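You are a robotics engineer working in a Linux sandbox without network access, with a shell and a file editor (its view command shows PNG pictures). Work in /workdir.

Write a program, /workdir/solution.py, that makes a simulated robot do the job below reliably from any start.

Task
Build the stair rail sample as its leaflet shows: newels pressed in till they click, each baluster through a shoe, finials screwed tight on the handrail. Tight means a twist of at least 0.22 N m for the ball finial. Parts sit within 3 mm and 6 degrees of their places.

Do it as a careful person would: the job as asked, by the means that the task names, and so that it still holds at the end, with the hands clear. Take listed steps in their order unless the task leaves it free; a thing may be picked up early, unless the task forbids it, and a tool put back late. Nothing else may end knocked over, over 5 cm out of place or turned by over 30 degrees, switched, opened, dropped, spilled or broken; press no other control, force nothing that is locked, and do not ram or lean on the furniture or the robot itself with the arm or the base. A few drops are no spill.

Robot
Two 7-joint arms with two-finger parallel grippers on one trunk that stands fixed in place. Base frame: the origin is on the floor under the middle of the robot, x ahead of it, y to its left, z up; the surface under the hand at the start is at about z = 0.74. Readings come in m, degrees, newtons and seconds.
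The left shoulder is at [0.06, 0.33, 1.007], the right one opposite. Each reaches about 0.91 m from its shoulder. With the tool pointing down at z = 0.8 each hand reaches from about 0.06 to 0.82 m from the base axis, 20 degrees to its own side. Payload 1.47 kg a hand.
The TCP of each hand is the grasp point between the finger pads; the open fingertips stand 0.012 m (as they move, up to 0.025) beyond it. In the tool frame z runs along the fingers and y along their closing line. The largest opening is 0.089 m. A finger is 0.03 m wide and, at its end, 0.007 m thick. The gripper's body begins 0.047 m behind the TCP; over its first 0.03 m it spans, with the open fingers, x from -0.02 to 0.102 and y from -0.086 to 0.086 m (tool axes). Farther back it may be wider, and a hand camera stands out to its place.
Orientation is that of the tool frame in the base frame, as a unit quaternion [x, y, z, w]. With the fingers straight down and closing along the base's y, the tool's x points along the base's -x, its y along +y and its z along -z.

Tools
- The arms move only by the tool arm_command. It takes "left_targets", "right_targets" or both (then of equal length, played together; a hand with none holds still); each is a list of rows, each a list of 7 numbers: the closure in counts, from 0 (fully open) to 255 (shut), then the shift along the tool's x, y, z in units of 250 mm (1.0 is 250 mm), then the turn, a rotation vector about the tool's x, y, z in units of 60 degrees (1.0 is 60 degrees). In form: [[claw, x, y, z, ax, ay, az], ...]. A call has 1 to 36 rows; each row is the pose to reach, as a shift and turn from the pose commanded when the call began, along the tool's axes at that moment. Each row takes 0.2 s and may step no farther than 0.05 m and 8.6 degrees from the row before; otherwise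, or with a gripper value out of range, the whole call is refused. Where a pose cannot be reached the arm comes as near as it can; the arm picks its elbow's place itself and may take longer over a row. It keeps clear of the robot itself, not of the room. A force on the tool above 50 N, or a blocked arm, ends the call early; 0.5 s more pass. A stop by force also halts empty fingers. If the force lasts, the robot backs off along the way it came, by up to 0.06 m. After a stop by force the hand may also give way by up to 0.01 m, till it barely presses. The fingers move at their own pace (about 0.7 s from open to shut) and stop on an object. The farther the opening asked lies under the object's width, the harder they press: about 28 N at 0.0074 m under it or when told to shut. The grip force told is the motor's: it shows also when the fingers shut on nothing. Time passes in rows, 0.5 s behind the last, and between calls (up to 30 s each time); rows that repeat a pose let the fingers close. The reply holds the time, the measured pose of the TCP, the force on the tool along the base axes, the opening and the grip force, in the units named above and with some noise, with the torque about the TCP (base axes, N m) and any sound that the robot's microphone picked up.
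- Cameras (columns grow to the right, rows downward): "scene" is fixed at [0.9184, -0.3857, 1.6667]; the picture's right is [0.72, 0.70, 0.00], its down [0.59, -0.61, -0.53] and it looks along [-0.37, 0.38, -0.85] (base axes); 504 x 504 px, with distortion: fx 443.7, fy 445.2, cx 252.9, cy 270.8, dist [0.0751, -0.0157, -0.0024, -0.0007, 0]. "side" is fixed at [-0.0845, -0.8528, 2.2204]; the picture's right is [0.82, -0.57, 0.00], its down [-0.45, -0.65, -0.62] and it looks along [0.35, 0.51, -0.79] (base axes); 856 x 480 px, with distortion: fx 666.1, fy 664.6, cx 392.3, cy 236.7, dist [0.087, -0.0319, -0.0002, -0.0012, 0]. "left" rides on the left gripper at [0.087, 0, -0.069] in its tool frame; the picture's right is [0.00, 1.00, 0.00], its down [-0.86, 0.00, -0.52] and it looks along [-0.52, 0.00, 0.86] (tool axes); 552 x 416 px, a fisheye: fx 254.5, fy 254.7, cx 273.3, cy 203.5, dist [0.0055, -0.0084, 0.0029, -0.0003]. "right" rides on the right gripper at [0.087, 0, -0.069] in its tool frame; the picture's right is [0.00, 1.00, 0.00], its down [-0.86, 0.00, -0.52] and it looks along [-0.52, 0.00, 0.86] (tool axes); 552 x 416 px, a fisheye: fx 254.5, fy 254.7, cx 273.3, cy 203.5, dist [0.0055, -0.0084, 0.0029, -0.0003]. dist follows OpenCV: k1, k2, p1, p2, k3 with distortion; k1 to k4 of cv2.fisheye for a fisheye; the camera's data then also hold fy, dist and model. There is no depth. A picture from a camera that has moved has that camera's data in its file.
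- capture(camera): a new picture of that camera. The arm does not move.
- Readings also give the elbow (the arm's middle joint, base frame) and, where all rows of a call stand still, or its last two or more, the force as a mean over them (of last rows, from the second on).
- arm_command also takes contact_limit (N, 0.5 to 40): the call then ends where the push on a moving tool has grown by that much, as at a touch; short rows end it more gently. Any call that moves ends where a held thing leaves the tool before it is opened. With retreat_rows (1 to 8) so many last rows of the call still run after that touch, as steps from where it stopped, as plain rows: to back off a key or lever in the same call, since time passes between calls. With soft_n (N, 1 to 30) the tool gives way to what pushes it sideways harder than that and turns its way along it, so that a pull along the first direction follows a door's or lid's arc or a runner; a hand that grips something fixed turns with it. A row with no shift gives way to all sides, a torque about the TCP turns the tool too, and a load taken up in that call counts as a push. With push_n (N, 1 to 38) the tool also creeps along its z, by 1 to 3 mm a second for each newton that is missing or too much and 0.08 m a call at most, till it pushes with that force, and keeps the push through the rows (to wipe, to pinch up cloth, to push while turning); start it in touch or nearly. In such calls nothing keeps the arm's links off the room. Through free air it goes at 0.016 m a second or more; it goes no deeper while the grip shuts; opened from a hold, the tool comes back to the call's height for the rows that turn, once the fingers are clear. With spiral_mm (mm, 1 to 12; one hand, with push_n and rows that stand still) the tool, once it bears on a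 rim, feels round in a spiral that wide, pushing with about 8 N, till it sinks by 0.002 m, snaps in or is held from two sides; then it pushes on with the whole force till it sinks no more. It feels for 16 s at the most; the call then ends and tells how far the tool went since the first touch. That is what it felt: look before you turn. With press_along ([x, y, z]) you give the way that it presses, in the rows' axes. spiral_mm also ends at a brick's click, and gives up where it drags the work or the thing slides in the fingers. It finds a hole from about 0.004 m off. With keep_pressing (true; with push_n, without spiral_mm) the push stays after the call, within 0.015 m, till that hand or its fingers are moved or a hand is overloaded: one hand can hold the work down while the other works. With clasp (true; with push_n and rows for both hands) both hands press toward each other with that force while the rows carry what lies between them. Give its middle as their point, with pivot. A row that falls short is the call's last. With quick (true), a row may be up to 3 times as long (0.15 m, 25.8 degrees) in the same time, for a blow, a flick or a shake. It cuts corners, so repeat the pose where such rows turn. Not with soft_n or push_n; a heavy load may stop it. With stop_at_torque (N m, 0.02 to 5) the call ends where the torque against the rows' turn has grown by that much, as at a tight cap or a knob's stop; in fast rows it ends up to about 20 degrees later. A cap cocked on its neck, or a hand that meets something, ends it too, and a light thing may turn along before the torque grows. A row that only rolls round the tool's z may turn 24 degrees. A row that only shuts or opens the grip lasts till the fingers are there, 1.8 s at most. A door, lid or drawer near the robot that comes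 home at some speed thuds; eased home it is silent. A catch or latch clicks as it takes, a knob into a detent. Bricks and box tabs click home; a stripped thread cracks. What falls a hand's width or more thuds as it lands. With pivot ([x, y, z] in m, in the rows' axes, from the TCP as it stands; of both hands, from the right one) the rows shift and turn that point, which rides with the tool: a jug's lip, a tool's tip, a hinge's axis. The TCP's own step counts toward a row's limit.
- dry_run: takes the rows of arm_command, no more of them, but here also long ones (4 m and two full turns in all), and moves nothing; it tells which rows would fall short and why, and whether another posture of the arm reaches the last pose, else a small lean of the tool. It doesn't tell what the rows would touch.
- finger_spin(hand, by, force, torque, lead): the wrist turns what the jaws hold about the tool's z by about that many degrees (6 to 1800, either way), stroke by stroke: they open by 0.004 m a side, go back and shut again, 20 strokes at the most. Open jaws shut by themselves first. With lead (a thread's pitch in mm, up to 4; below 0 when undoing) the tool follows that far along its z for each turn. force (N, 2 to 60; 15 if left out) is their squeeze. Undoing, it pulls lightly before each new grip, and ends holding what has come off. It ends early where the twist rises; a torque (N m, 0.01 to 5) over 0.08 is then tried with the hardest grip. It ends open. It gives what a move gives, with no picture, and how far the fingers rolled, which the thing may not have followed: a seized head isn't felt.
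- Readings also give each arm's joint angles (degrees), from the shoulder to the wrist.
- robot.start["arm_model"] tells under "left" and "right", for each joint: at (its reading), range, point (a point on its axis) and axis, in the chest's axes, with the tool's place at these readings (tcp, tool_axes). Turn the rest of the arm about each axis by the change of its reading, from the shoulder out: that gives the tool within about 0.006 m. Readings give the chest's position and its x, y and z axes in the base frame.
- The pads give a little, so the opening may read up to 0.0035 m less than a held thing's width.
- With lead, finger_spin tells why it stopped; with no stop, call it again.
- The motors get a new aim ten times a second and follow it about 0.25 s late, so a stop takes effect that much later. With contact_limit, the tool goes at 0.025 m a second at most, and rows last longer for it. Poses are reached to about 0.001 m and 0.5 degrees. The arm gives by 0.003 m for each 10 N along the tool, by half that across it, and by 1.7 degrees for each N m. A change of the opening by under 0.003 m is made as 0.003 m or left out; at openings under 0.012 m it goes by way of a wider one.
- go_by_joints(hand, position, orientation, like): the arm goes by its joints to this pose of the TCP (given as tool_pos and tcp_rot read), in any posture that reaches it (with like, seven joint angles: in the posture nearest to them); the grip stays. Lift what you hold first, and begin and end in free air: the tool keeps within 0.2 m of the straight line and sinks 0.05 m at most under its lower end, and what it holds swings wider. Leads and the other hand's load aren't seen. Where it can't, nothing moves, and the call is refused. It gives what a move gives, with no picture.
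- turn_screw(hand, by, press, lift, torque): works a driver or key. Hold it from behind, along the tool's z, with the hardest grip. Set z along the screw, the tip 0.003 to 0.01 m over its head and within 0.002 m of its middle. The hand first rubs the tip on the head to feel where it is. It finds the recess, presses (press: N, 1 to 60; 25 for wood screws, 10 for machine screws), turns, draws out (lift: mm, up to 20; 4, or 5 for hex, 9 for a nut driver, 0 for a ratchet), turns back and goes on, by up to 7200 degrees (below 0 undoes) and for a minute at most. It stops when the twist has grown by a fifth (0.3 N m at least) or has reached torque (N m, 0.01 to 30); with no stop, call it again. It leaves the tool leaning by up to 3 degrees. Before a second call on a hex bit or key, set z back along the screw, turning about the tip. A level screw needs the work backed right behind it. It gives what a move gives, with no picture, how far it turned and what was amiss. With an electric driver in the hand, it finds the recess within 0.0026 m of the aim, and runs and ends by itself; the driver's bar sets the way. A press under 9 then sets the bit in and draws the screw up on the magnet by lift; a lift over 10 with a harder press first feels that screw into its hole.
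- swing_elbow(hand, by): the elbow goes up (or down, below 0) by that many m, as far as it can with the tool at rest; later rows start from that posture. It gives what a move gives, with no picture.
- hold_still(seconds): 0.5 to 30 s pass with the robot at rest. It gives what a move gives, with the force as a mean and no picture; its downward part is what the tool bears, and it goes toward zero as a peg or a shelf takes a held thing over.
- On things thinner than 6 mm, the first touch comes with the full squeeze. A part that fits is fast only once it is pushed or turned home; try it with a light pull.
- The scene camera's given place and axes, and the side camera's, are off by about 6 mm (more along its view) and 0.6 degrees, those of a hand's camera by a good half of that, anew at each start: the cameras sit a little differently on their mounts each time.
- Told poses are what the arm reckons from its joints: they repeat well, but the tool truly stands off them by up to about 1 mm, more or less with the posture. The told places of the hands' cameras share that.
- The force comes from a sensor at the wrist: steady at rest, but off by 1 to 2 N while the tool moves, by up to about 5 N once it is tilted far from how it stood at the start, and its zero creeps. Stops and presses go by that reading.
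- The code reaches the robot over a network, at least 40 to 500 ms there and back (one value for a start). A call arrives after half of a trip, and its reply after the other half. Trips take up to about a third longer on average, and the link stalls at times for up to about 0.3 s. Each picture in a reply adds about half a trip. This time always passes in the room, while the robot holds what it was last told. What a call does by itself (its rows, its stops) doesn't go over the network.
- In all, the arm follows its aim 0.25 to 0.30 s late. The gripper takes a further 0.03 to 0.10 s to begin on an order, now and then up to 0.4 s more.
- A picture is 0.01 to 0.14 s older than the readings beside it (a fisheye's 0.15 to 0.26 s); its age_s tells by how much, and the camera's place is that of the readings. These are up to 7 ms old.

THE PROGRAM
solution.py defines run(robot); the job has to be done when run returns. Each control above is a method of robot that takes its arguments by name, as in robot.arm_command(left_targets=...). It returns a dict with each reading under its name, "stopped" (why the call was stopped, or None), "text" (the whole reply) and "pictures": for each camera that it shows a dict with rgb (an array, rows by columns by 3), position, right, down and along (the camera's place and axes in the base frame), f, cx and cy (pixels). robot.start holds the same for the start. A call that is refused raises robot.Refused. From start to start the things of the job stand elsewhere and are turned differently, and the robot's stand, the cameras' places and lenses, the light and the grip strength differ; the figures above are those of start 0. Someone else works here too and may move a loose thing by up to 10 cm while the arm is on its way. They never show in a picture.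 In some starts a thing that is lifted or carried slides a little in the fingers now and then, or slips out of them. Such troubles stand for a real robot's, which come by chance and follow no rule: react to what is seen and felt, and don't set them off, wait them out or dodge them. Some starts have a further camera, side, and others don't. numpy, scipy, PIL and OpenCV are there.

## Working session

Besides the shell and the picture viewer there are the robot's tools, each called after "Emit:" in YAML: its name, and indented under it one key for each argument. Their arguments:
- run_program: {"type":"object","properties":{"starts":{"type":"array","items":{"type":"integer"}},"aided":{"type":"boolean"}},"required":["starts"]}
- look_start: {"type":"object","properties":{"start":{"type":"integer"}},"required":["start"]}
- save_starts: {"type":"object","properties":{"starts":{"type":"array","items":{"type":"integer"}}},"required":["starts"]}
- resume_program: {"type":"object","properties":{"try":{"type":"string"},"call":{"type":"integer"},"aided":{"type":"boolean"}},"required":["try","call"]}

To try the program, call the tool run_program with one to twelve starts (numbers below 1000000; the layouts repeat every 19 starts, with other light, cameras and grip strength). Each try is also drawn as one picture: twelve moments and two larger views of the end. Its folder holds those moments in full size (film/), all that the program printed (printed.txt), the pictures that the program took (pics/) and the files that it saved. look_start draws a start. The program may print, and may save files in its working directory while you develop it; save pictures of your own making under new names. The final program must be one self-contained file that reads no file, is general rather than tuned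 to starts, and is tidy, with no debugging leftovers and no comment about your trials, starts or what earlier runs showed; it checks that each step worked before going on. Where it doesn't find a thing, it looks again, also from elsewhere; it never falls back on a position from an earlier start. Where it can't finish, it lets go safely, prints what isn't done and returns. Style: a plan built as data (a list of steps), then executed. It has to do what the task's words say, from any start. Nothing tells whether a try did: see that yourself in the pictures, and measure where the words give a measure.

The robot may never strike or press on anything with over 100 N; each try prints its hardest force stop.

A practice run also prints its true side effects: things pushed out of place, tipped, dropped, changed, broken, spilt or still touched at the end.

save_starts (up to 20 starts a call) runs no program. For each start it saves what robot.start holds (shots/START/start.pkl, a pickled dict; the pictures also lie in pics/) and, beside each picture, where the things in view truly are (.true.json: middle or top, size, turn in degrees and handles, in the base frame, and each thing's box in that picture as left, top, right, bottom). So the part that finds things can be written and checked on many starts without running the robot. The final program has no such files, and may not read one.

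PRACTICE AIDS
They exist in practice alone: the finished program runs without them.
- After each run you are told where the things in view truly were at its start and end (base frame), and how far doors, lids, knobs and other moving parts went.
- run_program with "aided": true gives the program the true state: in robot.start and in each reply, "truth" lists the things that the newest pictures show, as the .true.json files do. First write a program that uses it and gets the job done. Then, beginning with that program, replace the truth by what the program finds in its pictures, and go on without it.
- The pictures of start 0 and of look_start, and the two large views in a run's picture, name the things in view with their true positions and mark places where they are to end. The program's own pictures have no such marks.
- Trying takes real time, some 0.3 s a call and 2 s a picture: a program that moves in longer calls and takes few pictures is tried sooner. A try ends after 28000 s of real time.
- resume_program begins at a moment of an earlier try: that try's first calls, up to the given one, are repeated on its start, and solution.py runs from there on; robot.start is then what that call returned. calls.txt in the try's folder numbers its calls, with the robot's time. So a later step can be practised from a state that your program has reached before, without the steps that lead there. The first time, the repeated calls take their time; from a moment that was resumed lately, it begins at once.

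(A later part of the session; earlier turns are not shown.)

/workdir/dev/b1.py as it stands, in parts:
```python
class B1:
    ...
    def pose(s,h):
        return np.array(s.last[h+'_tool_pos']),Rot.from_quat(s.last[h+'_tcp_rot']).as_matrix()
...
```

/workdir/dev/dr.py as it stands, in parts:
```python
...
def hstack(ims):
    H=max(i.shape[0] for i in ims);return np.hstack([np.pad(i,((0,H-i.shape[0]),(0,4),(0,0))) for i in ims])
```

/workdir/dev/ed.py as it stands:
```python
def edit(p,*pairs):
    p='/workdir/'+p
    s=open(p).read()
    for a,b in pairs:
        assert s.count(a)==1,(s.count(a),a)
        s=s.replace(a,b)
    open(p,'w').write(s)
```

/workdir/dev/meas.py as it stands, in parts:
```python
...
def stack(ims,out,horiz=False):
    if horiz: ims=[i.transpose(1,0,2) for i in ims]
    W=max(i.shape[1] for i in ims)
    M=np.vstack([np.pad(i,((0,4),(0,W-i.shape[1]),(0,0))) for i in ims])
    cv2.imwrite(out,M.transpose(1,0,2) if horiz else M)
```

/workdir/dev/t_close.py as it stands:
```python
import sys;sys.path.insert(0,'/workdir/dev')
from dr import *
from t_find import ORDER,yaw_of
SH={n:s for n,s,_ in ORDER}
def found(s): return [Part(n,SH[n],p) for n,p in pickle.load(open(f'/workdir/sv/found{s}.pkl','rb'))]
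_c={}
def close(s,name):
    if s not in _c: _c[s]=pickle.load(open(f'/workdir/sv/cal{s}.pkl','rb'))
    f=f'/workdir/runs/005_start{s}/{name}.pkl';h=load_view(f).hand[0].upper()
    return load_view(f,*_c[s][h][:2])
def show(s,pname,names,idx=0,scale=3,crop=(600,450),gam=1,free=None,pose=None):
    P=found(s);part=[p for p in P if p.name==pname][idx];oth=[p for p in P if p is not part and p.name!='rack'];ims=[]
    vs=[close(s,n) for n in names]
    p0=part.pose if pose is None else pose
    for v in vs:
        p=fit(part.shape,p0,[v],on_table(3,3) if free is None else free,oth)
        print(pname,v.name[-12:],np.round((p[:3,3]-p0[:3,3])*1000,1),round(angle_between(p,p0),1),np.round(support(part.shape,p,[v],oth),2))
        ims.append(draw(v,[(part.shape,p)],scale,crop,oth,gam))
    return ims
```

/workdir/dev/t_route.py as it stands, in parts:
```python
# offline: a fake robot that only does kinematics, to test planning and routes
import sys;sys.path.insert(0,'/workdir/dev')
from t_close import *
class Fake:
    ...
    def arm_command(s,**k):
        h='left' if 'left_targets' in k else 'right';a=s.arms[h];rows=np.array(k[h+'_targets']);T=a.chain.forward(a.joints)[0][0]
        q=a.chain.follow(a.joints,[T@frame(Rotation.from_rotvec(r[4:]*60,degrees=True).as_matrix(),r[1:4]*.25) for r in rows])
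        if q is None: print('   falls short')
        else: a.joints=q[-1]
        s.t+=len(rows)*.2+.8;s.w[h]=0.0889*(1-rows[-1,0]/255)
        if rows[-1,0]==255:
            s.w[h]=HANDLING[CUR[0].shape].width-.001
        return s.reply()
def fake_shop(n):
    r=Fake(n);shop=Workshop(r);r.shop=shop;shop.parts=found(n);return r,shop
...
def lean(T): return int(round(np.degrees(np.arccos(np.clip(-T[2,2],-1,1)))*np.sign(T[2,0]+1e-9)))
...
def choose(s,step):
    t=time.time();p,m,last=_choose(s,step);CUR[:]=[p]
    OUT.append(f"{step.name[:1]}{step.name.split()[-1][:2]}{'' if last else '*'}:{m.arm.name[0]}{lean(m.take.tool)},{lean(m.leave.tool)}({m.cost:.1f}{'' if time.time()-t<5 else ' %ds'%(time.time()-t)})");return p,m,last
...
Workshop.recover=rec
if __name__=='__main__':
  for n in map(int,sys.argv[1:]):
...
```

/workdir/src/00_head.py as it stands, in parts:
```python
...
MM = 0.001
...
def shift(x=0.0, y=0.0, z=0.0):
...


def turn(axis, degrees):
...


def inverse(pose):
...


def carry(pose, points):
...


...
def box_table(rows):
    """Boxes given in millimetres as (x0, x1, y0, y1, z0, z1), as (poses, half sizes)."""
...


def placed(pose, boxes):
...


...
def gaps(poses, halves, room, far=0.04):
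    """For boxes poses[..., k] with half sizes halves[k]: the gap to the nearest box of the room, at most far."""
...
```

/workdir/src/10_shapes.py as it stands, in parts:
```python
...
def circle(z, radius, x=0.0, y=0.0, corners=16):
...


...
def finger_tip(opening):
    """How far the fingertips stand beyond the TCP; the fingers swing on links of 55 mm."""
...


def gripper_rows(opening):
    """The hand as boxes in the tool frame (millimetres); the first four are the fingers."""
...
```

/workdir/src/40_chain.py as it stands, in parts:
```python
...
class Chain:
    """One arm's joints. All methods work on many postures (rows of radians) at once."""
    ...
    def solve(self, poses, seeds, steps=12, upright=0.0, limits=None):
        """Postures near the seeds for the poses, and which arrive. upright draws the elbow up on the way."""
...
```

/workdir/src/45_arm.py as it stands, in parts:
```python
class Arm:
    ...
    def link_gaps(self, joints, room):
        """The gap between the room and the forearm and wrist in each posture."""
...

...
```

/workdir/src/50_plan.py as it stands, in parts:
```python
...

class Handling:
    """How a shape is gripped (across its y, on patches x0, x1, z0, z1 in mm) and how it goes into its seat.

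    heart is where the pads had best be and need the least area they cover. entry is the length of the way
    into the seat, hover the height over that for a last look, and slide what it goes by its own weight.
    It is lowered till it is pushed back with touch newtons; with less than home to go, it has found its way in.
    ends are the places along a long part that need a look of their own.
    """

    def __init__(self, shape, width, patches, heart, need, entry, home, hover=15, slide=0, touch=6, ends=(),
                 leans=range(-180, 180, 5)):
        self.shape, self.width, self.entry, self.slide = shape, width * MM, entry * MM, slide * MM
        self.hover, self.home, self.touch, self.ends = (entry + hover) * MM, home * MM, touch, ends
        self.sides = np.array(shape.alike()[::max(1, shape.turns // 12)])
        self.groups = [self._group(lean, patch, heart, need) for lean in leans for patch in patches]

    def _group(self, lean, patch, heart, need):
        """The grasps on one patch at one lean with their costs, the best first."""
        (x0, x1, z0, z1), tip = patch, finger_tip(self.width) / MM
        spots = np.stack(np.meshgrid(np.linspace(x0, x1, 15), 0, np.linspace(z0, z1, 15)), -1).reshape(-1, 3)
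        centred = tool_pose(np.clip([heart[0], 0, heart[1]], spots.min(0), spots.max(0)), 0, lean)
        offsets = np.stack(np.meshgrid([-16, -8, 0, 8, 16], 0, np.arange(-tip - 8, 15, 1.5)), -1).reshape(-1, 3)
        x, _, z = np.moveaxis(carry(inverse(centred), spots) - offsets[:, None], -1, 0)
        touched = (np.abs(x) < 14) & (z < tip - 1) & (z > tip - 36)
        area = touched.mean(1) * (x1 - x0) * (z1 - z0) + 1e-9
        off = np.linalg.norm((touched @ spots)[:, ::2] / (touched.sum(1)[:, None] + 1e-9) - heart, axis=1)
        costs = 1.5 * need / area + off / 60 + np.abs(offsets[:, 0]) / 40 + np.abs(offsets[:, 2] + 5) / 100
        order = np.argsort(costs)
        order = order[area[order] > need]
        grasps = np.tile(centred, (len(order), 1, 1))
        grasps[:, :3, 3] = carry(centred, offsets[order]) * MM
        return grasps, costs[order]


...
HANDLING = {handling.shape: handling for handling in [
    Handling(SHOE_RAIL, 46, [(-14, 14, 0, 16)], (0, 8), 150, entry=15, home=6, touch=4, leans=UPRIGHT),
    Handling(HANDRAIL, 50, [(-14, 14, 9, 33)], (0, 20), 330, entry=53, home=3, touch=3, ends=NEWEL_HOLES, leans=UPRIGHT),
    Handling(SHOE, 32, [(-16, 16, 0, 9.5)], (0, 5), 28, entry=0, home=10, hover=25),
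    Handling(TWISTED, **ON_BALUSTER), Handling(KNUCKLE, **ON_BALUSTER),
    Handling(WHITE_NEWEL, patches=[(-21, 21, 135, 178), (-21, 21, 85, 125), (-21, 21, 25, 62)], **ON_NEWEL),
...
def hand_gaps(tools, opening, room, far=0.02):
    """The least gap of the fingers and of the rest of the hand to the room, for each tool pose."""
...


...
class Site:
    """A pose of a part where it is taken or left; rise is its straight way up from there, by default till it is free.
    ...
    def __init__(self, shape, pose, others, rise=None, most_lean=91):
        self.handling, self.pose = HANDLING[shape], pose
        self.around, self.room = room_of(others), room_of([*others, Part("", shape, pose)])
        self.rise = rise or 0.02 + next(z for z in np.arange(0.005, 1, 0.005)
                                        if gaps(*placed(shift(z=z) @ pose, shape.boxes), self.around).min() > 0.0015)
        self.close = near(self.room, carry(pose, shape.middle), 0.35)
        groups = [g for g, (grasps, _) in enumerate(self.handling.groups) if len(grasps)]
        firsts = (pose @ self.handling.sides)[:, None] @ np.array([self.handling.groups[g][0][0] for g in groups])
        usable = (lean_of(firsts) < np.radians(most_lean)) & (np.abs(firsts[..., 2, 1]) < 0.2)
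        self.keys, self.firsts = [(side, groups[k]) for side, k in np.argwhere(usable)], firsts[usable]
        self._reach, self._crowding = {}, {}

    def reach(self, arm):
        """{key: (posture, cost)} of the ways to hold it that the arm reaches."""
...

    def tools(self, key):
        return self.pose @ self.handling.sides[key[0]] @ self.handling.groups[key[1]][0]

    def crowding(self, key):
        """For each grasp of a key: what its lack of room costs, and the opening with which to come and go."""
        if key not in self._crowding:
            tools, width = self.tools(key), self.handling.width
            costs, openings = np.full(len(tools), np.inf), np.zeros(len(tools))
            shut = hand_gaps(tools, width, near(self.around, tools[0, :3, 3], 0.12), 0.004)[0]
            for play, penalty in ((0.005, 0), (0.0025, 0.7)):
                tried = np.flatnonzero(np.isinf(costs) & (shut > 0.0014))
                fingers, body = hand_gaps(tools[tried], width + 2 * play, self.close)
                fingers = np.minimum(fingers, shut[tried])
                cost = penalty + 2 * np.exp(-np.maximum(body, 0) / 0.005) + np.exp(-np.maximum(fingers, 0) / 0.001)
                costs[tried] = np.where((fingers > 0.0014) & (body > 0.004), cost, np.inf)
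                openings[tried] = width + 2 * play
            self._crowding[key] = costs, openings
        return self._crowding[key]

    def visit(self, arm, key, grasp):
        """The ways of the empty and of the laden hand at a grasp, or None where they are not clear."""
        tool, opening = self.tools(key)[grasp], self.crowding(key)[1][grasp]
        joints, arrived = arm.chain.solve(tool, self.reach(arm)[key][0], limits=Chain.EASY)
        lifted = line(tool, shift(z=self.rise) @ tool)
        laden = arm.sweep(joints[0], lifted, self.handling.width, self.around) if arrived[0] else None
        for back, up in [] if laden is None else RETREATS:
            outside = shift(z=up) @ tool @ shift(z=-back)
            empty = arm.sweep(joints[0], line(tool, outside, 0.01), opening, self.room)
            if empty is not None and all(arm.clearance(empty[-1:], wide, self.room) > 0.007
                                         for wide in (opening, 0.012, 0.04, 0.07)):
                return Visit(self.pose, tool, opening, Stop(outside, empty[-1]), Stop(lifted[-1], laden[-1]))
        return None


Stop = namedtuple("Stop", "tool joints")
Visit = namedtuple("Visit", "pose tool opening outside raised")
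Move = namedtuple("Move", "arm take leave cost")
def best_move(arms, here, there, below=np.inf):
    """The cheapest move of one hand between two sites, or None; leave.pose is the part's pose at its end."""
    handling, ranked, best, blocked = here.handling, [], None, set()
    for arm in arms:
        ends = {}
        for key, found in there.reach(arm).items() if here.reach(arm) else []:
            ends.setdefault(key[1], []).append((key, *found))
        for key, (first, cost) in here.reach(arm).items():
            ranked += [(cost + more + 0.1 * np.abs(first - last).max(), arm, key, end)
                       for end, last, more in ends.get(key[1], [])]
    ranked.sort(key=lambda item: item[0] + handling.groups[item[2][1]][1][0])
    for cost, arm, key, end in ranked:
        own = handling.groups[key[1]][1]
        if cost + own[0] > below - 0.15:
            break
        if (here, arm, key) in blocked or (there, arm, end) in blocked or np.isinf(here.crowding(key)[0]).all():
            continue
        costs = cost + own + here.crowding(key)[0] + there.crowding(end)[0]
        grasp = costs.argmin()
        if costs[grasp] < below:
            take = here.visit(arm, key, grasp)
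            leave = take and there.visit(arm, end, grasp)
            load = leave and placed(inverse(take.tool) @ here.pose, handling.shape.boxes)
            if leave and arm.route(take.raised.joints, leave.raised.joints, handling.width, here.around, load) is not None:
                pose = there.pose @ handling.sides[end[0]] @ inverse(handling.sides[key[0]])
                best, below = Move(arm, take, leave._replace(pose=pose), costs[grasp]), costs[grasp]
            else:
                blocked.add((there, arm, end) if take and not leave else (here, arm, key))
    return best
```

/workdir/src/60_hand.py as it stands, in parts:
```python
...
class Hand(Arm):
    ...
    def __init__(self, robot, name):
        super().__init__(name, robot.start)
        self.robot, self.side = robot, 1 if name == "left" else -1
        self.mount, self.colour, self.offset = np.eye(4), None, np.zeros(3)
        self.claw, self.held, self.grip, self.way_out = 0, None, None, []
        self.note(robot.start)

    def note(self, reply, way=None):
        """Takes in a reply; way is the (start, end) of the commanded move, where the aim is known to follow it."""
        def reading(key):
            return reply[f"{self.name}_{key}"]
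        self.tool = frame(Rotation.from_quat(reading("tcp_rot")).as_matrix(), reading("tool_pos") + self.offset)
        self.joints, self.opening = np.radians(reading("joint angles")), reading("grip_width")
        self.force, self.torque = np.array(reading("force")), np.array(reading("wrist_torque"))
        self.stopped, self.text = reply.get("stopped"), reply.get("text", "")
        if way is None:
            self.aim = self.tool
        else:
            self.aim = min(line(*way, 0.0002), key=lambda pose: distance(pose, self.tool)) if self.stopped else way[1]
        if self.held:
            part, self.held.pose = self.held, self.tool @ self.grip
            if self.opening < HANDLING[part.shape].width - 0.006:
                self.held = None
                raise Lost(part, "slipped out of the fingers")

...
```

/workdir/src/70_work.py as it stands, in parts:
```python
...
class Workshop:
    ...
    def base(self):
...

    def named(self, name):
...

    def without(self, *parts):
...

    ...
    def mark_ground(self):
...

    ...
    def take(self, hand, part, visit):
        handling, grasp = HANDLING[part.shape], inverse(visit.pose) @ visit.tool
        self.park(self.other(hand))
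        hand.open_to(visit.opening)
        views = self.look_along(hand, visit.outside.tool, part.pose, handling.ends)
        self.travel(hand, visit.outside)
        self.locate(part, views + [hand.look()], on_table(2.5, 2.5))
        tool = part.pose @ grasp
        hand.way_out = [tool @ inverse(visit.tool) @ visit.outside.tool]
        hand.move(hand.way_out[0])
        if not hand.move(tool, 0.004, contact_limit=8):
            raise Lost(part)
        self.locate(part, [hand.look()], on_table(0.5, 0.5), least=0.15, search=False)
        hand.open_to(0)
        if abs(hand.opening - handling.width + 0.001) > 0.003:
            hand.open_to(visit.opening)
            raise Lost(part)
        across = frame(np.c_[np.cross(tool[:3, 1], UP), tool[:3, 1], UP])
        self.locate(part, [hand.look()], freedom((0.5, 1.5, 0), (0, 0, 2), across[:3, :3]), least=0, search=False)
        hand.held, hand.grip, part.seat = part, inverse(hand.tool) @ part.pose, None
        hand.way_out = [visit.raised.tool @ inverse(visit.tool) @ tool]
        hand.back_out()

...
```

View /workdir/v/a.png

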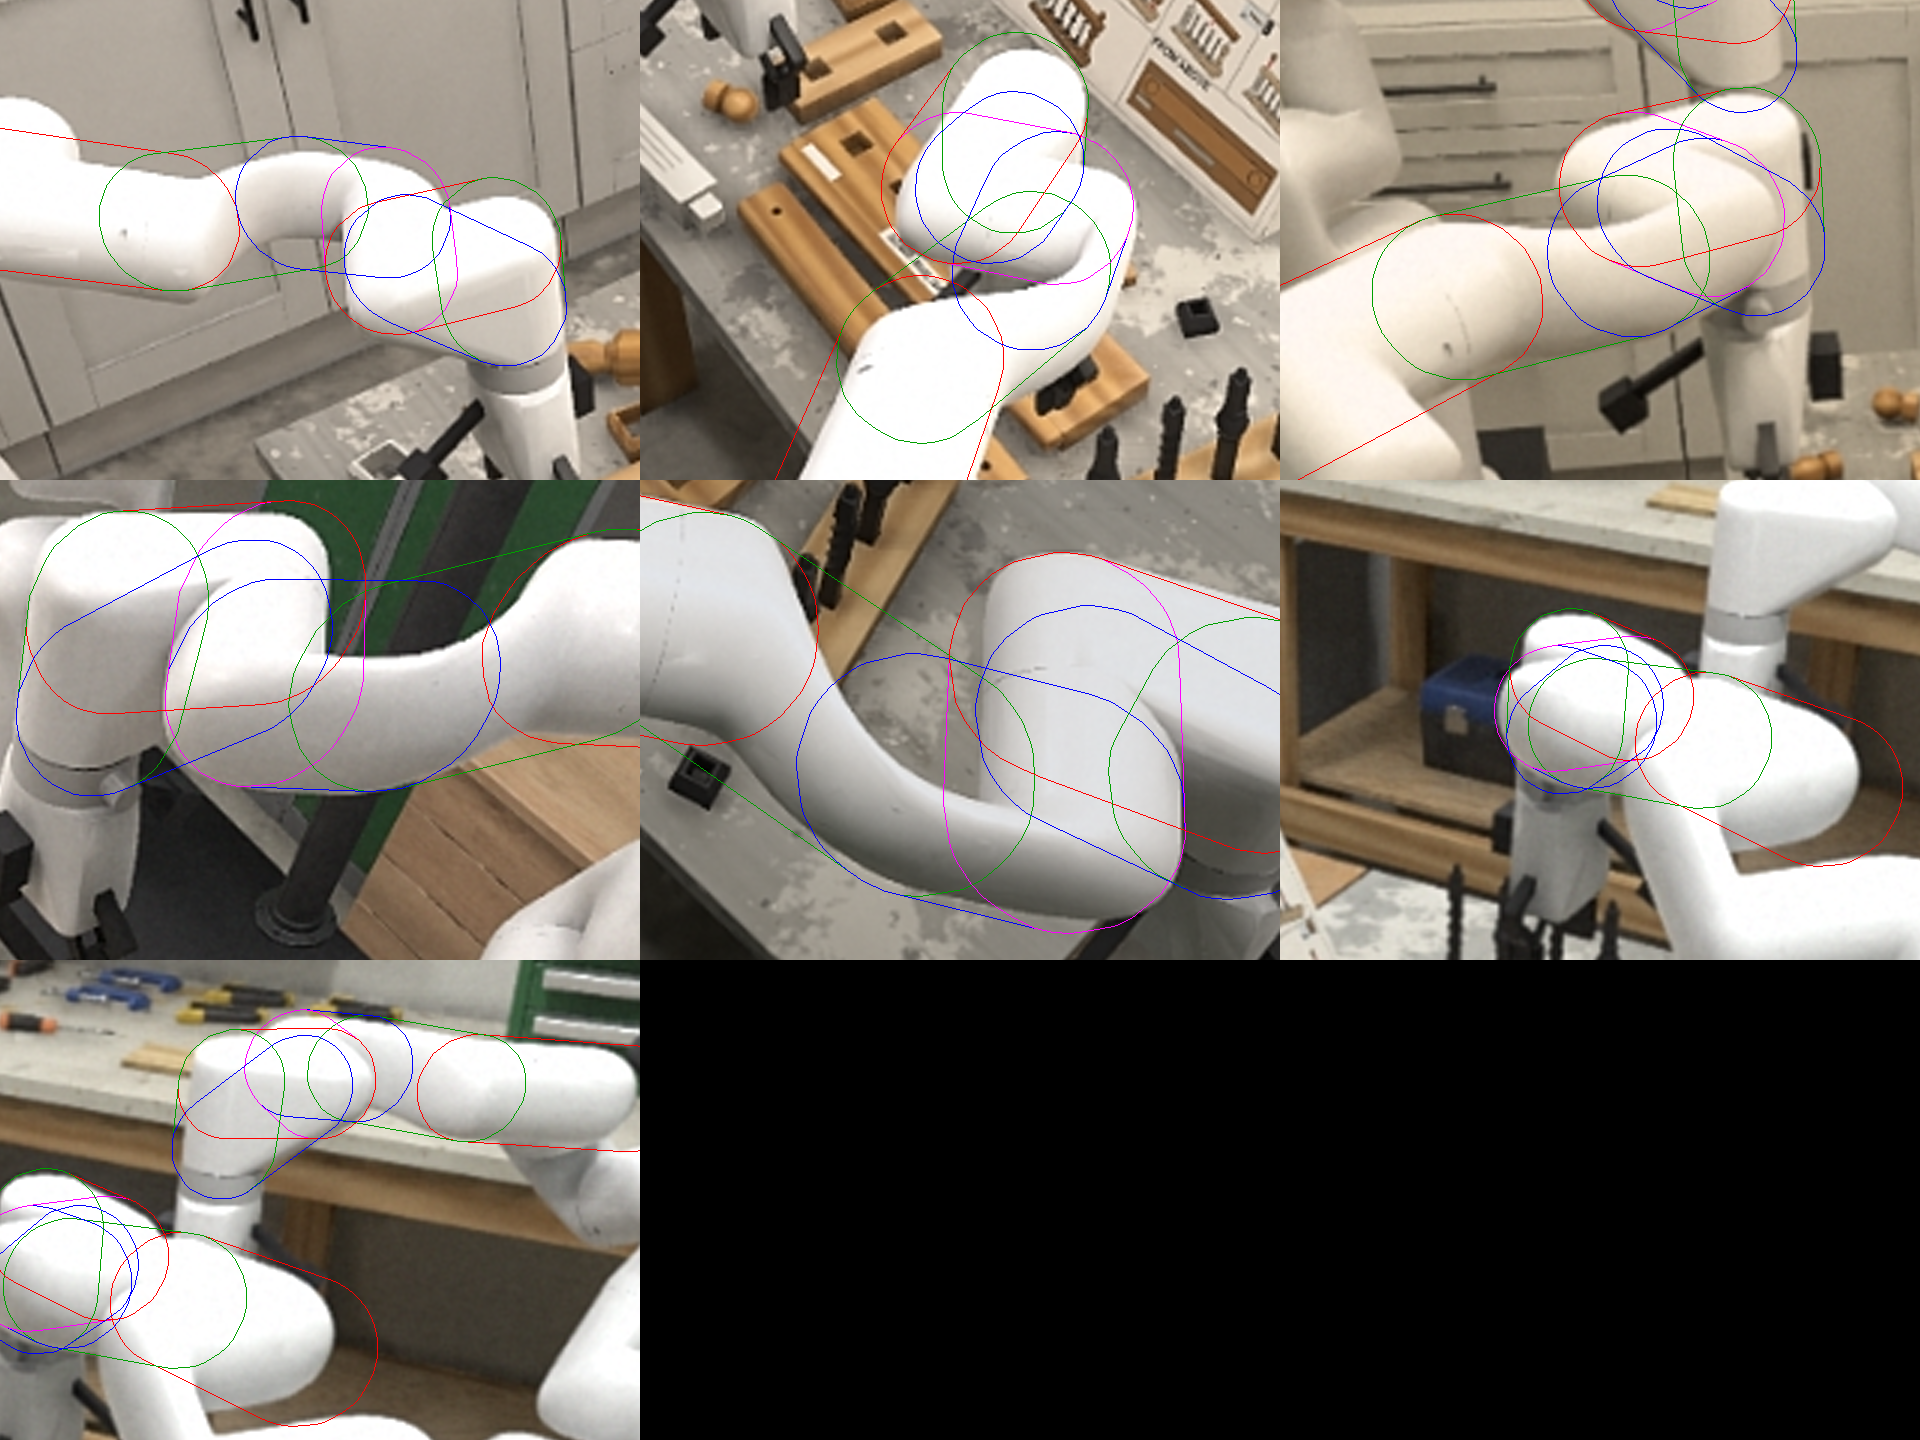

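```bash
cd /workdir; export OMP_NUM_THREADS=1 OPENBLAS_NUM_THREADS=1; cat > dev/x2.py <<'E'
import sys;sys.path.insert(0,'/workdir/dev')
from t_route import *
def top(shop,extra=(),name='v/a.png'):
    im=np.full((900,1300,3),255,np.uint8);P=lambda p:np.stack([650-p[...,1]*900,950-p[...,0]*900],-1).astype(np.int32)
    for p in shop.parts:
        for T,h in zip(*placed(p.pose,p.shape.boxes)):
            c=carry(T,np.array(list(itertools.product((-1,1),repeat=3)))*h);cv2.polylines(im,[cv2.convexHull(P(c))],True,(0,0,0),1)
        cv2.putText(im,p.name,tuple(P(p.middle).tolist()),0,.4,(0,0,255),1)
    for h in shop.hands: cv2.circle(im,tuple(P(h.chain.shoulder).tolist()),8,(255,0,0),-1)
    if shop.ground is not None: cv2.polylines(im,[P(shop.ground[:,0])],True,(0,200,0),1)
    return im
if __name__=='__main__':
  ims=[]
  for n,x in ((0,.82),(8,.85)):
    r,shop=fake_shop(n);shop.mark_ground();ims.append(top(shop)[:,500:])
    for p in shop.named('shoe'):
        if p.pose[0,3]<x: continue
        here=Site(p.shape,p.pose,shop.without(p));h=shop.hands[1];R=here.reach(h)
        for key in R:
            tools=here.tools(key);op=0.042
            j,a=h.chain.solve(tools,np.tile(R[key][0],(len(tools),1)),limits=Chain.EASY)
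            f,b=hand_gaps(tools,op,here.close);lg=h.link_gaps(j,here.around)
            ok=f>0.0014
            if ok.any(): print(n,key,lean(tools[0]),np.degrees(j[0]).round(),'body',b[ok].max().round(4),'link',lg[ok].max().round(4))
  cv2.imwrite('v/a.png',np.hstack(ims))
E
python3 dev/x2.py
```

```text
0 (np.int64(0), 25) -55 [  7.  67.  12.  81.   9. -23. 161.] body -0.0262 link -0.0427
0 (np.int64(0), 26) -50 [  9.  65.  12.  79.  23. -15. 149.] body -0.0153 link -0.0453
0 (np.int64(0), 27) -45 [ 14.  63.   4.  77.  30.  -6. 148.] body -0.0034 link -0.0366
0 (np.int64(0), 28) -40 [ 17.  62.  -2.  76.  22.   2. 159.] body 0.0082 link -0.0353
0 (np.int64(2), 40) 20 [13. 70.  0. 49.  1. 41. -3.] body 0.02 link 0.0011
0 (np.int64(2), 41) 25 [13. 66.  0. 60.  1. 29. -3.] body 0.02 link -0.0184
0 (np.int64(2), 42) 30 [13. 63.  0. 67.  2. 19. -4.] body 0.02 link -0.0224
0 (np.int64(2), 43) 35 [13. 62.  1. 73.  2. 10. -4.] body 0.02 link -0.0339
0 (np.int64(2), 44) 40 [12. 62.  2. 77.  2.  1. -5.] body 0.02 link -0.0459
0 (np.int64(2), 45) 45 [11. 63.  3. 79. -1. -7. -3.] body 0.02 link -0.046
0 (np.int64(2), 46) 50 [ 11.  64.   3.  81.  -4. -15.  -0.] body 0.013 link -0.0443
0 (np.int64(2), 47) 55 [ 12.  66.   1.  81.  -6. -23.   3.] body 0.0057 link -0.0363
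0 (np.int64(2), 48) 60 [ 12.  69.   0.  81.  -5. -30.   3.] body 0.0006 link -0.0325
0 (np.int64(2), 49) 65 [ 12.  72.   0.  79.  -5. -36.   2.] body -0.0038 link -0.0337
0 (np.int64(2), 50) 70 [ 12.  76.   0.  76.  -4. -42.   2.] body -0.006 link -0.0455
0 (np.int64(2), 51) 75 [ 12.  80.  -0.  72.  -4. -48.   2.] body -0.0173 link -0.046
0 (np.int64(2), 52) 80 [ 12.  85.   0.  67.  -4. -52.   2.] body -0.03 link -0.046
0 (np.int64(2), 53) 85 [ 12.  91.  -0.  59.  -4. -55.   2.] body -0.0297 link -0.046
0 (np.int64(2), 54) 90 [ 12.  98.  -0.  48.  -4. -57.   2.] body -0.037 link -0.046
8 (np.int64(1), 41) 25 [  7.  72.  -0.  47. -16.  39.  36.] body -0.0132 link -0.0247
8 (np.int64(1), 42) 30 [  7.  68.  -1.  56. -24.  30.  43.] body -0.016 link -0.0302
8 (np.int64(1), 43) 35 [  7.  66.  -2.  62. -33.  23.  53.] body -0.0234 link -0.0378
8 (np.int64(1), 44) 40 [  8.  66.  -4.  65. -45.  18.  66.] body -0.0301 link -0.0403
8 (np.int64(1), 45) 45 [ 24.  69. -28.  71. -13.   6.  53.] body -0.0301 link -0.0344
8 (np.int64(1), 46) 50 [ 32.  73. -38.  74.   4.  -1.  46.] body -0.0301 link -0.0451
8 (np.int64(1), 47) 55 [  8.  65.  -4.  65. -96.  18. 115.] body -0.0301 link -0.0368
8 (np.int64(1), 48) 60 [   9.   65.   -4.   66. -110.   22.  128.] body -0.0301 link -0.0317
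8 (np.int64(1), 49) 65 [  10.   65.   -3.   68. -120.   27.  138.] body -0.0281 link -0.0357
8 (np.int64(1), 50) 70 [  11.   66.   -3.   69. -128.   33.  146.] body -0.0281 link -0.0405
8 (np.int64(1), 51) 75 [  12.   67.   -3.   71. -133.   39.  151.] body -0.0286 link -0.0312
8 (np.int64(1), 52) 80 [  13.   68.   -3.   72. -137.   46.  155.] body -0.0372 link -0.0225
8 (np.int64(1), 53) 85 [  14.   70.   -3.   72. -139.   52.  159.] body -0.0458 link -0.0324
8 (np.int64(1), 54) 90 [  15.   73.   -4.   71. -141.   58.  161.] body -0.055 link -0.0366
8 (np.int64(3), 18) -90 [  15.   72.   -4.   71. -141.   58.  -19.] body -0.089 link -0.0366
8 (np.int64(3), 19) -85 [  14.   70.   -3.   72. -139.   52.  -21.] body -0.0838 link -0.0324
8 (np.int64(3), 20) -80 [  13.   68.   -3.   72. -137.   46.  -25.] body -0.0757 link -0.0225
8 (np.int64(3), 21) -75 [  12.   67.   -3.   71. -133.   39.  -29.] body -0.0669 link -0.0313
8 (np.int64(3), 22) -70 [  11.   66.   -3.   69. -128.   33.  -34.] body -0.0579 link -0.0405
8 (np.int64(3), 23) -65 [  10.   65.   -3.   68. -120.   27.  -42.] body -0.048 link -0.0357
8 (np.int64(3), 24) -60 [   9.   65.   -4.   66. -110.   22.  -52.] body -0.037 link -0.0317
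8 (np.int64(3), 25) -55 [  8.  65.  -4.  65. -96.  18. -65.] body -0.0301 link -0.0367
8 (np.int64(3), 26) -50 [  8.  65.  -6.  66. -79.  15. -81.] body -0.0301 link -0.0406
8 (np.int64(3), 27) -45 [  8.  65.  -6.  66. -61.  15. -99.] body -0.0301 link -0.0452
8 (np.int64(3), 28) -40 [   8.   66.   -4.   65.  -45.   18. -114.] body -0.0301 link -0.0403
8 (np.int64(3), 29) -35 [   7.   66.   -2.   62.  -33.   23. -127.] body -0.0234 link -0.0379
8 (np.int64(3), 30) -30 [   7.   68.   -1.   56.  -24.   30. -137.] body -0.016 link -0.0302
8 (np.int64(3), 31) -25 [   7.   72.   -0.   47.  -16.   39. -144.] body -0.0132 link -0.0247
```

View /workdir/v/a.png

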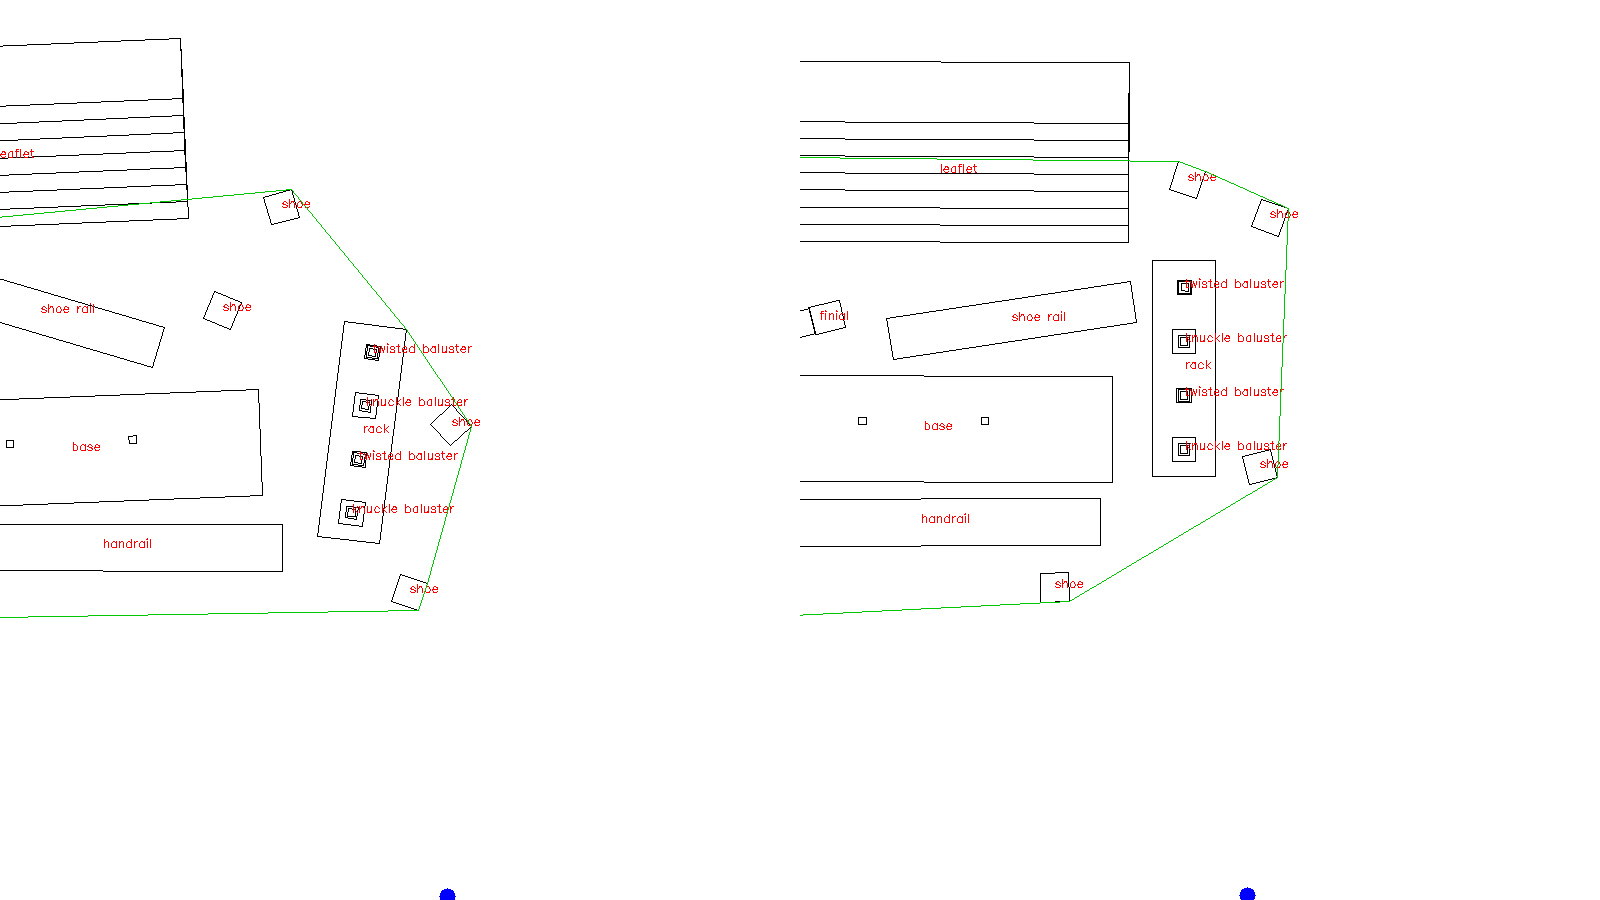

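```bash
cd /workdir; export OMP_NUM_THREADS=1 OPENBLAS_NUM_THREADS=1; grep -n -i "baluster" runs/009_start1/log.txt | head -8 | cut -c1-200; awk '/baluster/{f=1} f' runs/009_start1/log.txt | grep -v look | sed -n 1,40p | sed -E 's/ (left|right) joints allow.*//' | cut -c1-170; cat > dev/x4.py <<'E'
import sys;sys.path.insert(0,'/workdir/dev')
from t_route import *
for n,x in ((0,.82),(8,.85)):
    r,shop=fake_shop(n);shop.mark_ground()
    rail=shop.named('shoe rail')[0];rail.pose=shop.base.pose@shift(0,0,.032)
    p=[p for p in shop.named('shoe') if p.pose[0,3]>x][0]
    B=sorted([b for b in shop.parts if b.name.endswith('baluster')],key=lambda b:-b.pose[0,3])
    for k in range(1,5):
      for sub in itertools.combinations(range(4),k):
        oth=shop.without(p,*[B[i] for i in sub])
        m=best_move(shop.hands,Site(p.shape,p.pose,oth),Site(p.shape,shop.base.pose@shift(.102,0,.048),oth,.025))
        if m: print(n,sub,m.arm.name,lean(m.take.tool),round(m.cost,1))
E
python3 dev/x4.py
```

```text
0 (0,) right 20 2.1
0 (0, 1) right 20 2.1
0 (0, 2) right 20 2.1
0 (0, 3) right 20 2.1
0 (0, 1, 2) right 20 2.1
0 (0, 1, 3) right 20 2.1
0 (0, 2, 3) right 20 2.1
0 (0, 1, 2, 3) right 20 2.1
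```

```bash
cd /workdir; export OMP_NUM_THREADS=1 OPENBLAS_NUM_THREADS=1; cat > dev/x4.py <<'E'
import sys;sys.path.insert(0,'/workdir/dev')
from t_route import *
r,shop=fake_shop(8);shop.mark_ground()
p=[p for p in shop.named('shoe') if p.pose[0,3]>.85][0]
oth=[o for o in shop.without(p) if not o.name.endswith('baluster')]
here=Site(p.shape,p.pose,oth);h=shop.hands[1];R=here.reach(h)
for key in R:
    tools=here.tools(key)
    if abs(lean(tools[0]))>35: continue
    j,a=h.chain.solve(tools[:1],R[key][0],limits=Chain.EASY)
    poses,halves=box_table(gripper_rows(0.042))
    print(key,lean(tools[0]),np.degrees(j[0]).round())
    for o in oth:
        g=gaps(tools[0]@poses,halves,placed(o.pose,o.shape.boxes));l=h.link_gaps(j,placed(o.pose,o.shape.boxes))[0]
        if min(g.min(),l)<0.01: print('    ',o.name,(g*1000).round(),round(l*1000))
print(shop.named('leaflet')[0].pose)
E
python3 dev/x4.py; grep -l -i "balust" runs/00[89]_start*/log.txt; grep -n -i "balust" runs/008_start1/log.txt | head -5 | cut -c1-160
```

```text
(np.int64(1), 41) 25 [  7.  72.  -0.  47. -16.  39.  36.]
     leaflet [ 40.  34.  40.  22.  40.  12.  40. -16.  -2.  -3.  26.  40.  40.] 45
(np.int64(1), 42) 30 [  7.  68.  -1.  56. -24.  30.  43.]
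     leaflet [ 40.  34.  40.  21.  40.  10.  40. -18.  -4.  -4.  23.  40.  40.] 50
(np.int64(1), 43) 35 [  7.  66.  -2.  62. -33.  23.  53.]
     leaflet [ 40.  36.  40.  20.  40.   9.  40. -19.  -6.  -6.  20.  40.  40.] 57
     rack [40. 40. 40. 40. 35. 40. 33. 40. 21. 15.  5. 40. 40.] 81
(np.int64(3), 29) -35 [   7.   66.   -2.   62.  -33.   23. -127.]
     leaflet [ 36.  40.  20.  40.   9.  40. -19.  40.  -7.  -6.  36.  24.  28.] 57
     shoe rail [40. 40. 40. 40. 40. 40. 40. 40. 40. 40. 40. -1. 14.] 106
     rack [ 40.  40.  40.  40.  40.  35.  40.  33.  13.  15.  40. -22. -10.] 81
(np.int64(3), 30) -30 [   7.   68.   -1.   56.  -24.   30. -137.]
     leaflet [ 34.  40.  21.  40.  10.  40. -18.  40.  -7.  -4.  38.  24.  28.] 50
     shoe rail [40. 40. 40. 40. 40. 40. 40. 40. 40. 40. 40.  2. 22.] 117
     rack [ 40.  40.  40.  40.  40.  38.  40.  39.  19.  22.  40. -23.   0.] 90
(np.int64(3), 31) -25 [   7.   72.   -0.   47.  -16.   39. -144.]
     leaflet [ 34.  40.  22.  40.  12.  40. -16.  40.  -4.  -3.  38.  24.  32.] 45
     shoe rail [40. 40. 40. 40. 40. 40. 40. 40. 40. 40. 40.  6. 33.] 128
     rack [ 40.  40.  40.  40.  40.  40.  40.  40.  24.  28.  40. -17.  11.] 99
[[-0.004   1.      0.      0.7866]
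 [-1.     -0.004   0.      0.0118]
 [ 0.      0.      1.      0.74  ]
 [ 0.      0.      0.      1.    ]]
runs/008_start1/log.txt
runs/008_start10/log.txt
runs/008_start5/log.txt
runs/008_start7/log.txt
154:[123 225s] == build_in twisted baluster
155:[123 225s] == take right twisted baluster
161:[128 236s]    fit twisted baluster moved [ 0.72 -0.21  0.  ] 1.2deg share 0.44 vs truth [-1.25 -0.26 -0.5 ] yaw 1.4 tilt 0.0/0
166:[133 246s]    fit twisted baluster moved [0.26 0.6  0.  ] 1.4deg share 0.27 vs truth [-1.    0.34 -0.5 ] yaw -1.0 tilt 0.0/0
171:[138 254s]    fit twisted baluster moved [ 2.16 -0.02 -0.12] 2.0deg share 0.28 vs truth [ 1.5  -0.16 -0.57] yaw -1.4 tilt 1.9/0
```

View /workdir/shots/8/pics/000_scene.png

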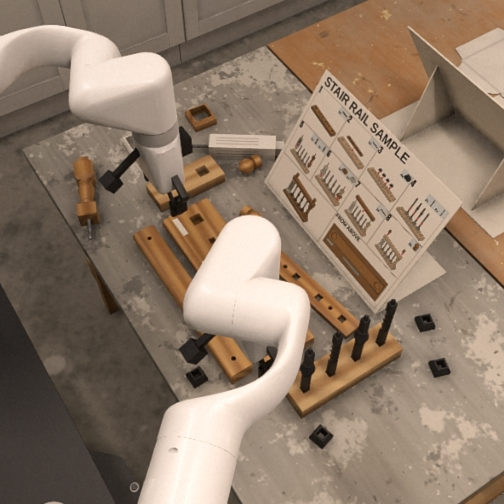

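```bash
cd /workdir; export OMP_NUM_THREADS=1 OPENBLAS_NUM_THREADS=1; sed -n 154,185p runs/008_start1/log.txt | grep -v '\] look' | sed -E 's/ (left|right) joints allow.*//' | cut -c1-170; cat > dev/e1.py <<'E'
import sys;sys.path.insert(0,'/workdir/dev')
from ed import edit
edit('src/50_plan.py',
('''class Handling:
''','''Grasps = namedtuple("Grasps", "tools costs width")


class Handling:
'''),
('''    ends are the places along a long part that need a look of their own.
''','''    ends are the places along a long part that need a look of their own. At need, a part with a diagonal
    is also taken from corner to corner.
'''),
('''                 leans=range(-180, 180, 5)):
        self.shape, self.width, self.entry, self.slide = shape, width * MM, entry * MM, slide * MM
''','''                 leans=range(-180, 180, 5), diagonal=None):
        self.shape, self.entry, self.slide = shape, entry * MM, slide * MM
'''),
('''        self.groups = [self._group(lean, patch, heart, need) for lean in leans for patch in patches]

    def _group(self, lean, patch, heart, need):
        """The grasps on one patch at one lean with their costs, the best first."""
        (x0, x1, z0, z1), tip = patch, finger_tip(self.width) / MM
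''','''        groups = [self._group(lean, patch, heart, need, width * MM) for lean in leans for patch in patches]
        for lean in leans if diagonal else []:
            tools, costs, _ = self._group(lean, (-3, 3, *patches[0][2:]), heart, need, diagonal * MM)
            groups.append(Grasps(turn("z", 45) @ tools, costs + 2, diagonal * MM))
        self.groups = [group for group in groups if len(group.tools)]

    @staticmethod
    def _group(lean, patch, heart, need, width):
        """The grasps on one patch at one lean, the cheapest first."""
        (x0, x1, z0, z1), tip = patch, finger_tip(width) / MM
'''),
('        return grasps, costs[order]','        return Grasps(grasps, costs[order], width)'),
('home=10, hover=25),','home=10, hover=25, diagonal=45),'),
('''        groups = [g for g, (grasps, _) in enumerate(self.handling.groups) if len(grasps)]
        firsts = (pose @ self.handling.sides)[:, None] @ np.array([self.handling.groups[g][0][0] for g in groups])
''','''        firsts = (pose @ self.handling.sides)[:, None] @ np.array([group.tools[0] for group in self.handling.groups])
'''),
('''        self.keys, self.firsts = [(side, groups[k]) for side, k in np.argwhere(usable)], firsts[usable]
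        self._reach, self._crowding = {}, {}
''','''        self.keys, self.firsts = [tuple(key) for key in np.argwhere(usable)], firsts[usable]
        self.blocked, self._reach, self._crowding, self._visits = set(), {}, {}, {}
'''),
('self.handling.groups[key[1]][0]\n','self.handling.groups[key[1]].tools\n'),
('tools, width = self.tools(key), self.handling.width','tools, width = self.tools(key), self.handling.groups[key[1]].width'),
('''        tool, opening = self.tools(key)[grasp], self.crowding(key)[1][grasp]
''','''        if (arm, key, grasp) not in self._visits:
            self._visits[arm, key, grasp] = self._visit(arm, key, grasp)
        if self._visits[arm, key, grasp] is None:
            self.blocked.add((arm, key))
        return self._visits[arm, key, grasp]

    def _visit(self, arm, key, grasp):
        tool, opening, width = self.tools(key)[grasp], self.crowding(key)[1][grasp], self.handling.groups[key[1]].width
'''),
('lifted, self.handling.width, self.around)','lifted, width, self.around)'),
('Visit(self.pose, tool, opening,','Visit(self.pose, tool, width, opening,'),
('"pose tool opening outside raised"','"pose tool width opening outside raised"'),
('handling, ranked, best, blocked = here.handling, [], None, set()','handling, ranked, best, routeless = here.handling, [], None, set()'),
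('handling.groups[item[2][1]][1][0])','handling.groups[item[2][1]].costs[0])'),
('own = handling.groups[key[1]][1]','own = handling.groups[key[1]].costs'),
('''        if (here, arm, key) in blocked or (there, arm, end) in blocked or np.isinf(here.crowding(key)[0]).all():
''','''        if (arm, key) in here.blocked | routeless or (arm, end) in there.blocked or np.isinf(here.crowding(key)[0]).all():
'''),
('leave.raised.joints, handling.width, here','leave.raised.joints, take.width, here'),
('''            else:
                blocked.add((there, arm, end) if take and not leave else (here, arm, key))
''','''            elif leave:
                routeless.add((arm, key))
'''))
edit('src/60_hand.py',('self.claw, self.held, self.grip, self.way_out = 0, None, None, []','self.claw, self.way_out = 0, []\n        self.held, self.grip, self.width = None, None, None'),
('self.opening < HANDLING[part.shape].width - 0.006','self.opening < self.width / 2'))
edit('src/70_work.py',('abs(hand.opening - handling.width + 0.001)','abs(hand.opening - visit.width + 0.001)'),
('hand.held, hand.grip, part.seat = part, inverse(hand.tool) @ part.pose, None','hand.held, hand.grip, hand.width, part.seat = part, inverse(hand.tool) @ part.pose, hand.opening, None'))
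edit('dev/t_route.py',('HANDLING[CUR[0].shape].width-.001','CUR[1].take.width-.001'),('CUR[:]=[p]','CUR[:]=[p,m]'))
E
python3 dev/e1.py; (python3 dev/t_route.py 0 6 7 12 16 > v/r1.txt 2>&1 &) ; timeout 550 python3 dev/t_route.py 8 13 15 3 14 > v/r2.txt 2>&1; cat v/r1.txt v/r2.txt
```

```text
[123 225s] == build_in twisted baluster
[123 225s] == take right twisted baluster
[123 225s] == park left
[124 230s] arm r 1r c190 d[0. 0. 0.] a0.0  p [543.6 -45.3 884.8] F [-0.2, -0.3, -0.4] w 0.022 
[125 232s] go_ r dJ0 J[ 32  16  -1 106  -4  53  34]  p [543.7 -45.9 925.4] F [-0.1, 0.1, 0.3] w 0.022 
[126 234s] go_ r dJ0 J[ 8 18  0 92 -3 61 17]  p [ 661.1 -259.1  997.5] F [0.1, 0.1, -0.2] w 0.022 
[128 236s]    fit twisted baluster moved [ 0.72 -0.21  0.  ] 1.2deg share 0.44 vs truth [-1.25 -0.26 -0.5 ] yaw 1.4 tilt 0.0/0
[129 238s] arm r 1r c190 d[3.27 1.63 0.57] a1.2  p [ 664.5 -263.5  997.7] F [-0.1, 0.1, 0.0] w 0.022 
[130 243s] arm r 18r c190 d[-2.57 -1.64 69.6 ] a0.0 {'contact_limit': 8} p [ 674.4 -262.3  928.1] F [0.0, 0.2, -0.3] w 0.022 
[131 245s] arm r 1r c255 d[0. 0. 0.] a0.0  p [ 674.4 -262.4  928.5] F [-0.2, 0.0, -0.1] w 0.0129 
[133 246s]    fit twisted baluster moved [0.26 0.6  0.  ] 1.4deg share 0.27 vs truth [-1.    0.34 -0.5 ] yaw -1.0 tilt 0.0/0
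[134 249s] arm r 5r c255 d[  7.81  -0.11 -44.32] a0.0  p [ 673.6 -262.7  973.7] F [0.0, 0.1, -1.3] w 0.0129 
[135 251s] go_ r dJ1 J[30 25  0 71 -6 76 34]  p [ 613.5  -29.1 1058. ] F [0.3, 0.3, -1.4] w 0.0129 
[136 253s] go_ r dJ3 J[46 47  2 43 -9 83 49]  p [ 556.3  160.2 1006.6] F [-0.3, 0.2, -1.4] w 0.0129 
[138 254s]    fit twisted baluster moved [ 2.16 -0.02 -0.12] 2.0deg share 0.28 vs truth [ 1.5  -0.16 -0.57] yaw -1.4 tilt 1.9/0
[138 254s]    fit base moved [ 0.58 -0.27  0.  ] 0.2deg share 0.81 vs truth [-2.09 -0.94  0.5 ] yaw -0.2 tilt 0.0/0
[139 256s] arm r 1r c255 d[1.09 0.27 1.97] a2.2  p [ 557.8  159.2 1005.5] F [-0.4, 0.1, -0.7] w 0.0129 
[141 258s]    fit twisted baluster moved [ 0.92  0.07 -0.89] 1.2deg share 0.29 vs truth [ 2.38  0.56 -1.54] yaw -1.1 tilt 1.4/2
[141 258s]    fit base moved [-0.04  0.12  0.  ] 0.0deg share 0.80 vs truth [-2.13 -0.82  0.5 ] yaw -0.2 tilt 0.0/0
[142 260s] arm r 2r c255 d[-0.45  0.21  8.88] a1.5  p [558.8 158.8 996.5] F [-0.4, 0.8, -1.5] w 0.0129 
[143 263s] arm r 34r c255 d[-9.74  0.13 66.01] a0.1 {'contact_limit': 6} p [558.6 158.7 992.5] F [0.2, 0.3, 0.2] w 0.0129 STOP stopped in row 7 (right hand): the force on
[144 280s] arm r 3r c255 d[0. 0. 0.] a0.0 {'push_n': 12, 'spiral_mm': 4} p [558.5 158.7 991.4] F [0.8, 0.0, 6.7] w 0.0129 
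[144 280s] == release right
[145 282s] arm r 1r c190 d[0. 0. 0.] a0.0  p [558.4 158.8 991.3] F [-0.1, -0.1, -0.3] w 0.0227 
[146 284s] arm r 7r c190 d[  0.   0. -70.] a0.0  p [ 551.6  156.9 1022.8] F [-0.1, 0.4, 0.2] w 0.0227  right hand out of reach, approached as far as the arm can: row 5 (r
[148 286s]    fit twisted baluster moved [-0.25  0.22  0.9 ] 1.7deg share 0.03 vs truth [-99.21   1.19  73.4 ] yaw 0.0 tilt 1.7/107
[148 286s] == build_in knuckle baluster
shoe: no way to move the shoe
   shoe no way to move the shoe
finial: no way to move the finial
   finial no way to move the finial
0 sim 616 legs 79 cpu 172 sra:l0,0(1.4) ssh:l0,0(0.9 6s) ssh:r0,0(0.9) ssh:r0,0(0.9) tba:r20,20(1.6) kba:r10,10(1.4) kba:r0,0(1.4) tba:r0,0(1.3) wne:l-35,55(2.7) one:l10,-80(2.5 12s) wsk:l-40,-40(3.3) osk:l-40,-40(3.7) hha:r0,0(1.2) ffi*:l-28,60(2.4 21s) ffi:l0,0(1.5)
finial: no way to move the finial
   finial no way to move the finial
6 sim 635 legs 76 cpu 328 sra:r0,0(1.3) ssh:r0,0(0.8) ssh:r0,0(0.9) ssh:l0,0(0.8) ssh:r0,0(0.9) tba:r0,0(1.3) kba:r0,0(1.3) kba:r-5,-5(1.4) tba:r0,0(1.3) wne:l-35,-35(1.9) one:l5,-85(2.9) wsk:l-40,-40(3.1) osk:l-40,-40(3.5) hha:r0,0(1.1) ffi*:l-33,55(2.5 157s) ffi:l0,0(1.6)
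shoe: no way to move the shoe
   shoe no way to move the shoe
finial: no way to move the finial
   finial no way to move the finial
8 sim 616 legs 79 cpu 172 sra:r5,5(1.5) ssh:l0,0(0.8) ssh:r-5,-5(1.1) ssh:r10,10(1.4) tba:r15,15(1.5) kba:r5,5(1.3) kba:r0,0(1.3) tba:r0,0(1.3) wne:l10,-80(2.5) one:r30,-60(2.1 9s) wsk:l-40,-40(3.3) osk:l65,65(3.4) hha:r0,0(2.1) ffi*:l-13,75(3.2 18s) ffi:l0,0(1.5)
finial: no way to move the finial
   finial no way to move the finial
13 sim 676 legs 86 cpu 201 sra:l0,0(1.4) ssh:r10,10(1.3 5s) ssh:r0,0(0.9) ssh:r0,0(1.0) ssh:r0,0(1.0) tba:l10,10(1.5) kba:l0,0(1.4) kba:r0,0(1.3) tba:r0,0(1.3) wne*:l25,25(2.3 11s) wne:l0,-90(2.2) one:l-15,75(2.5) wsk:l-40,-40(3.5) osk:l-40,-40(3.5) hha:l0,0(1.3) ffi*:l-33,55(2.4 96s) ffi:l0,0(1.6)
```

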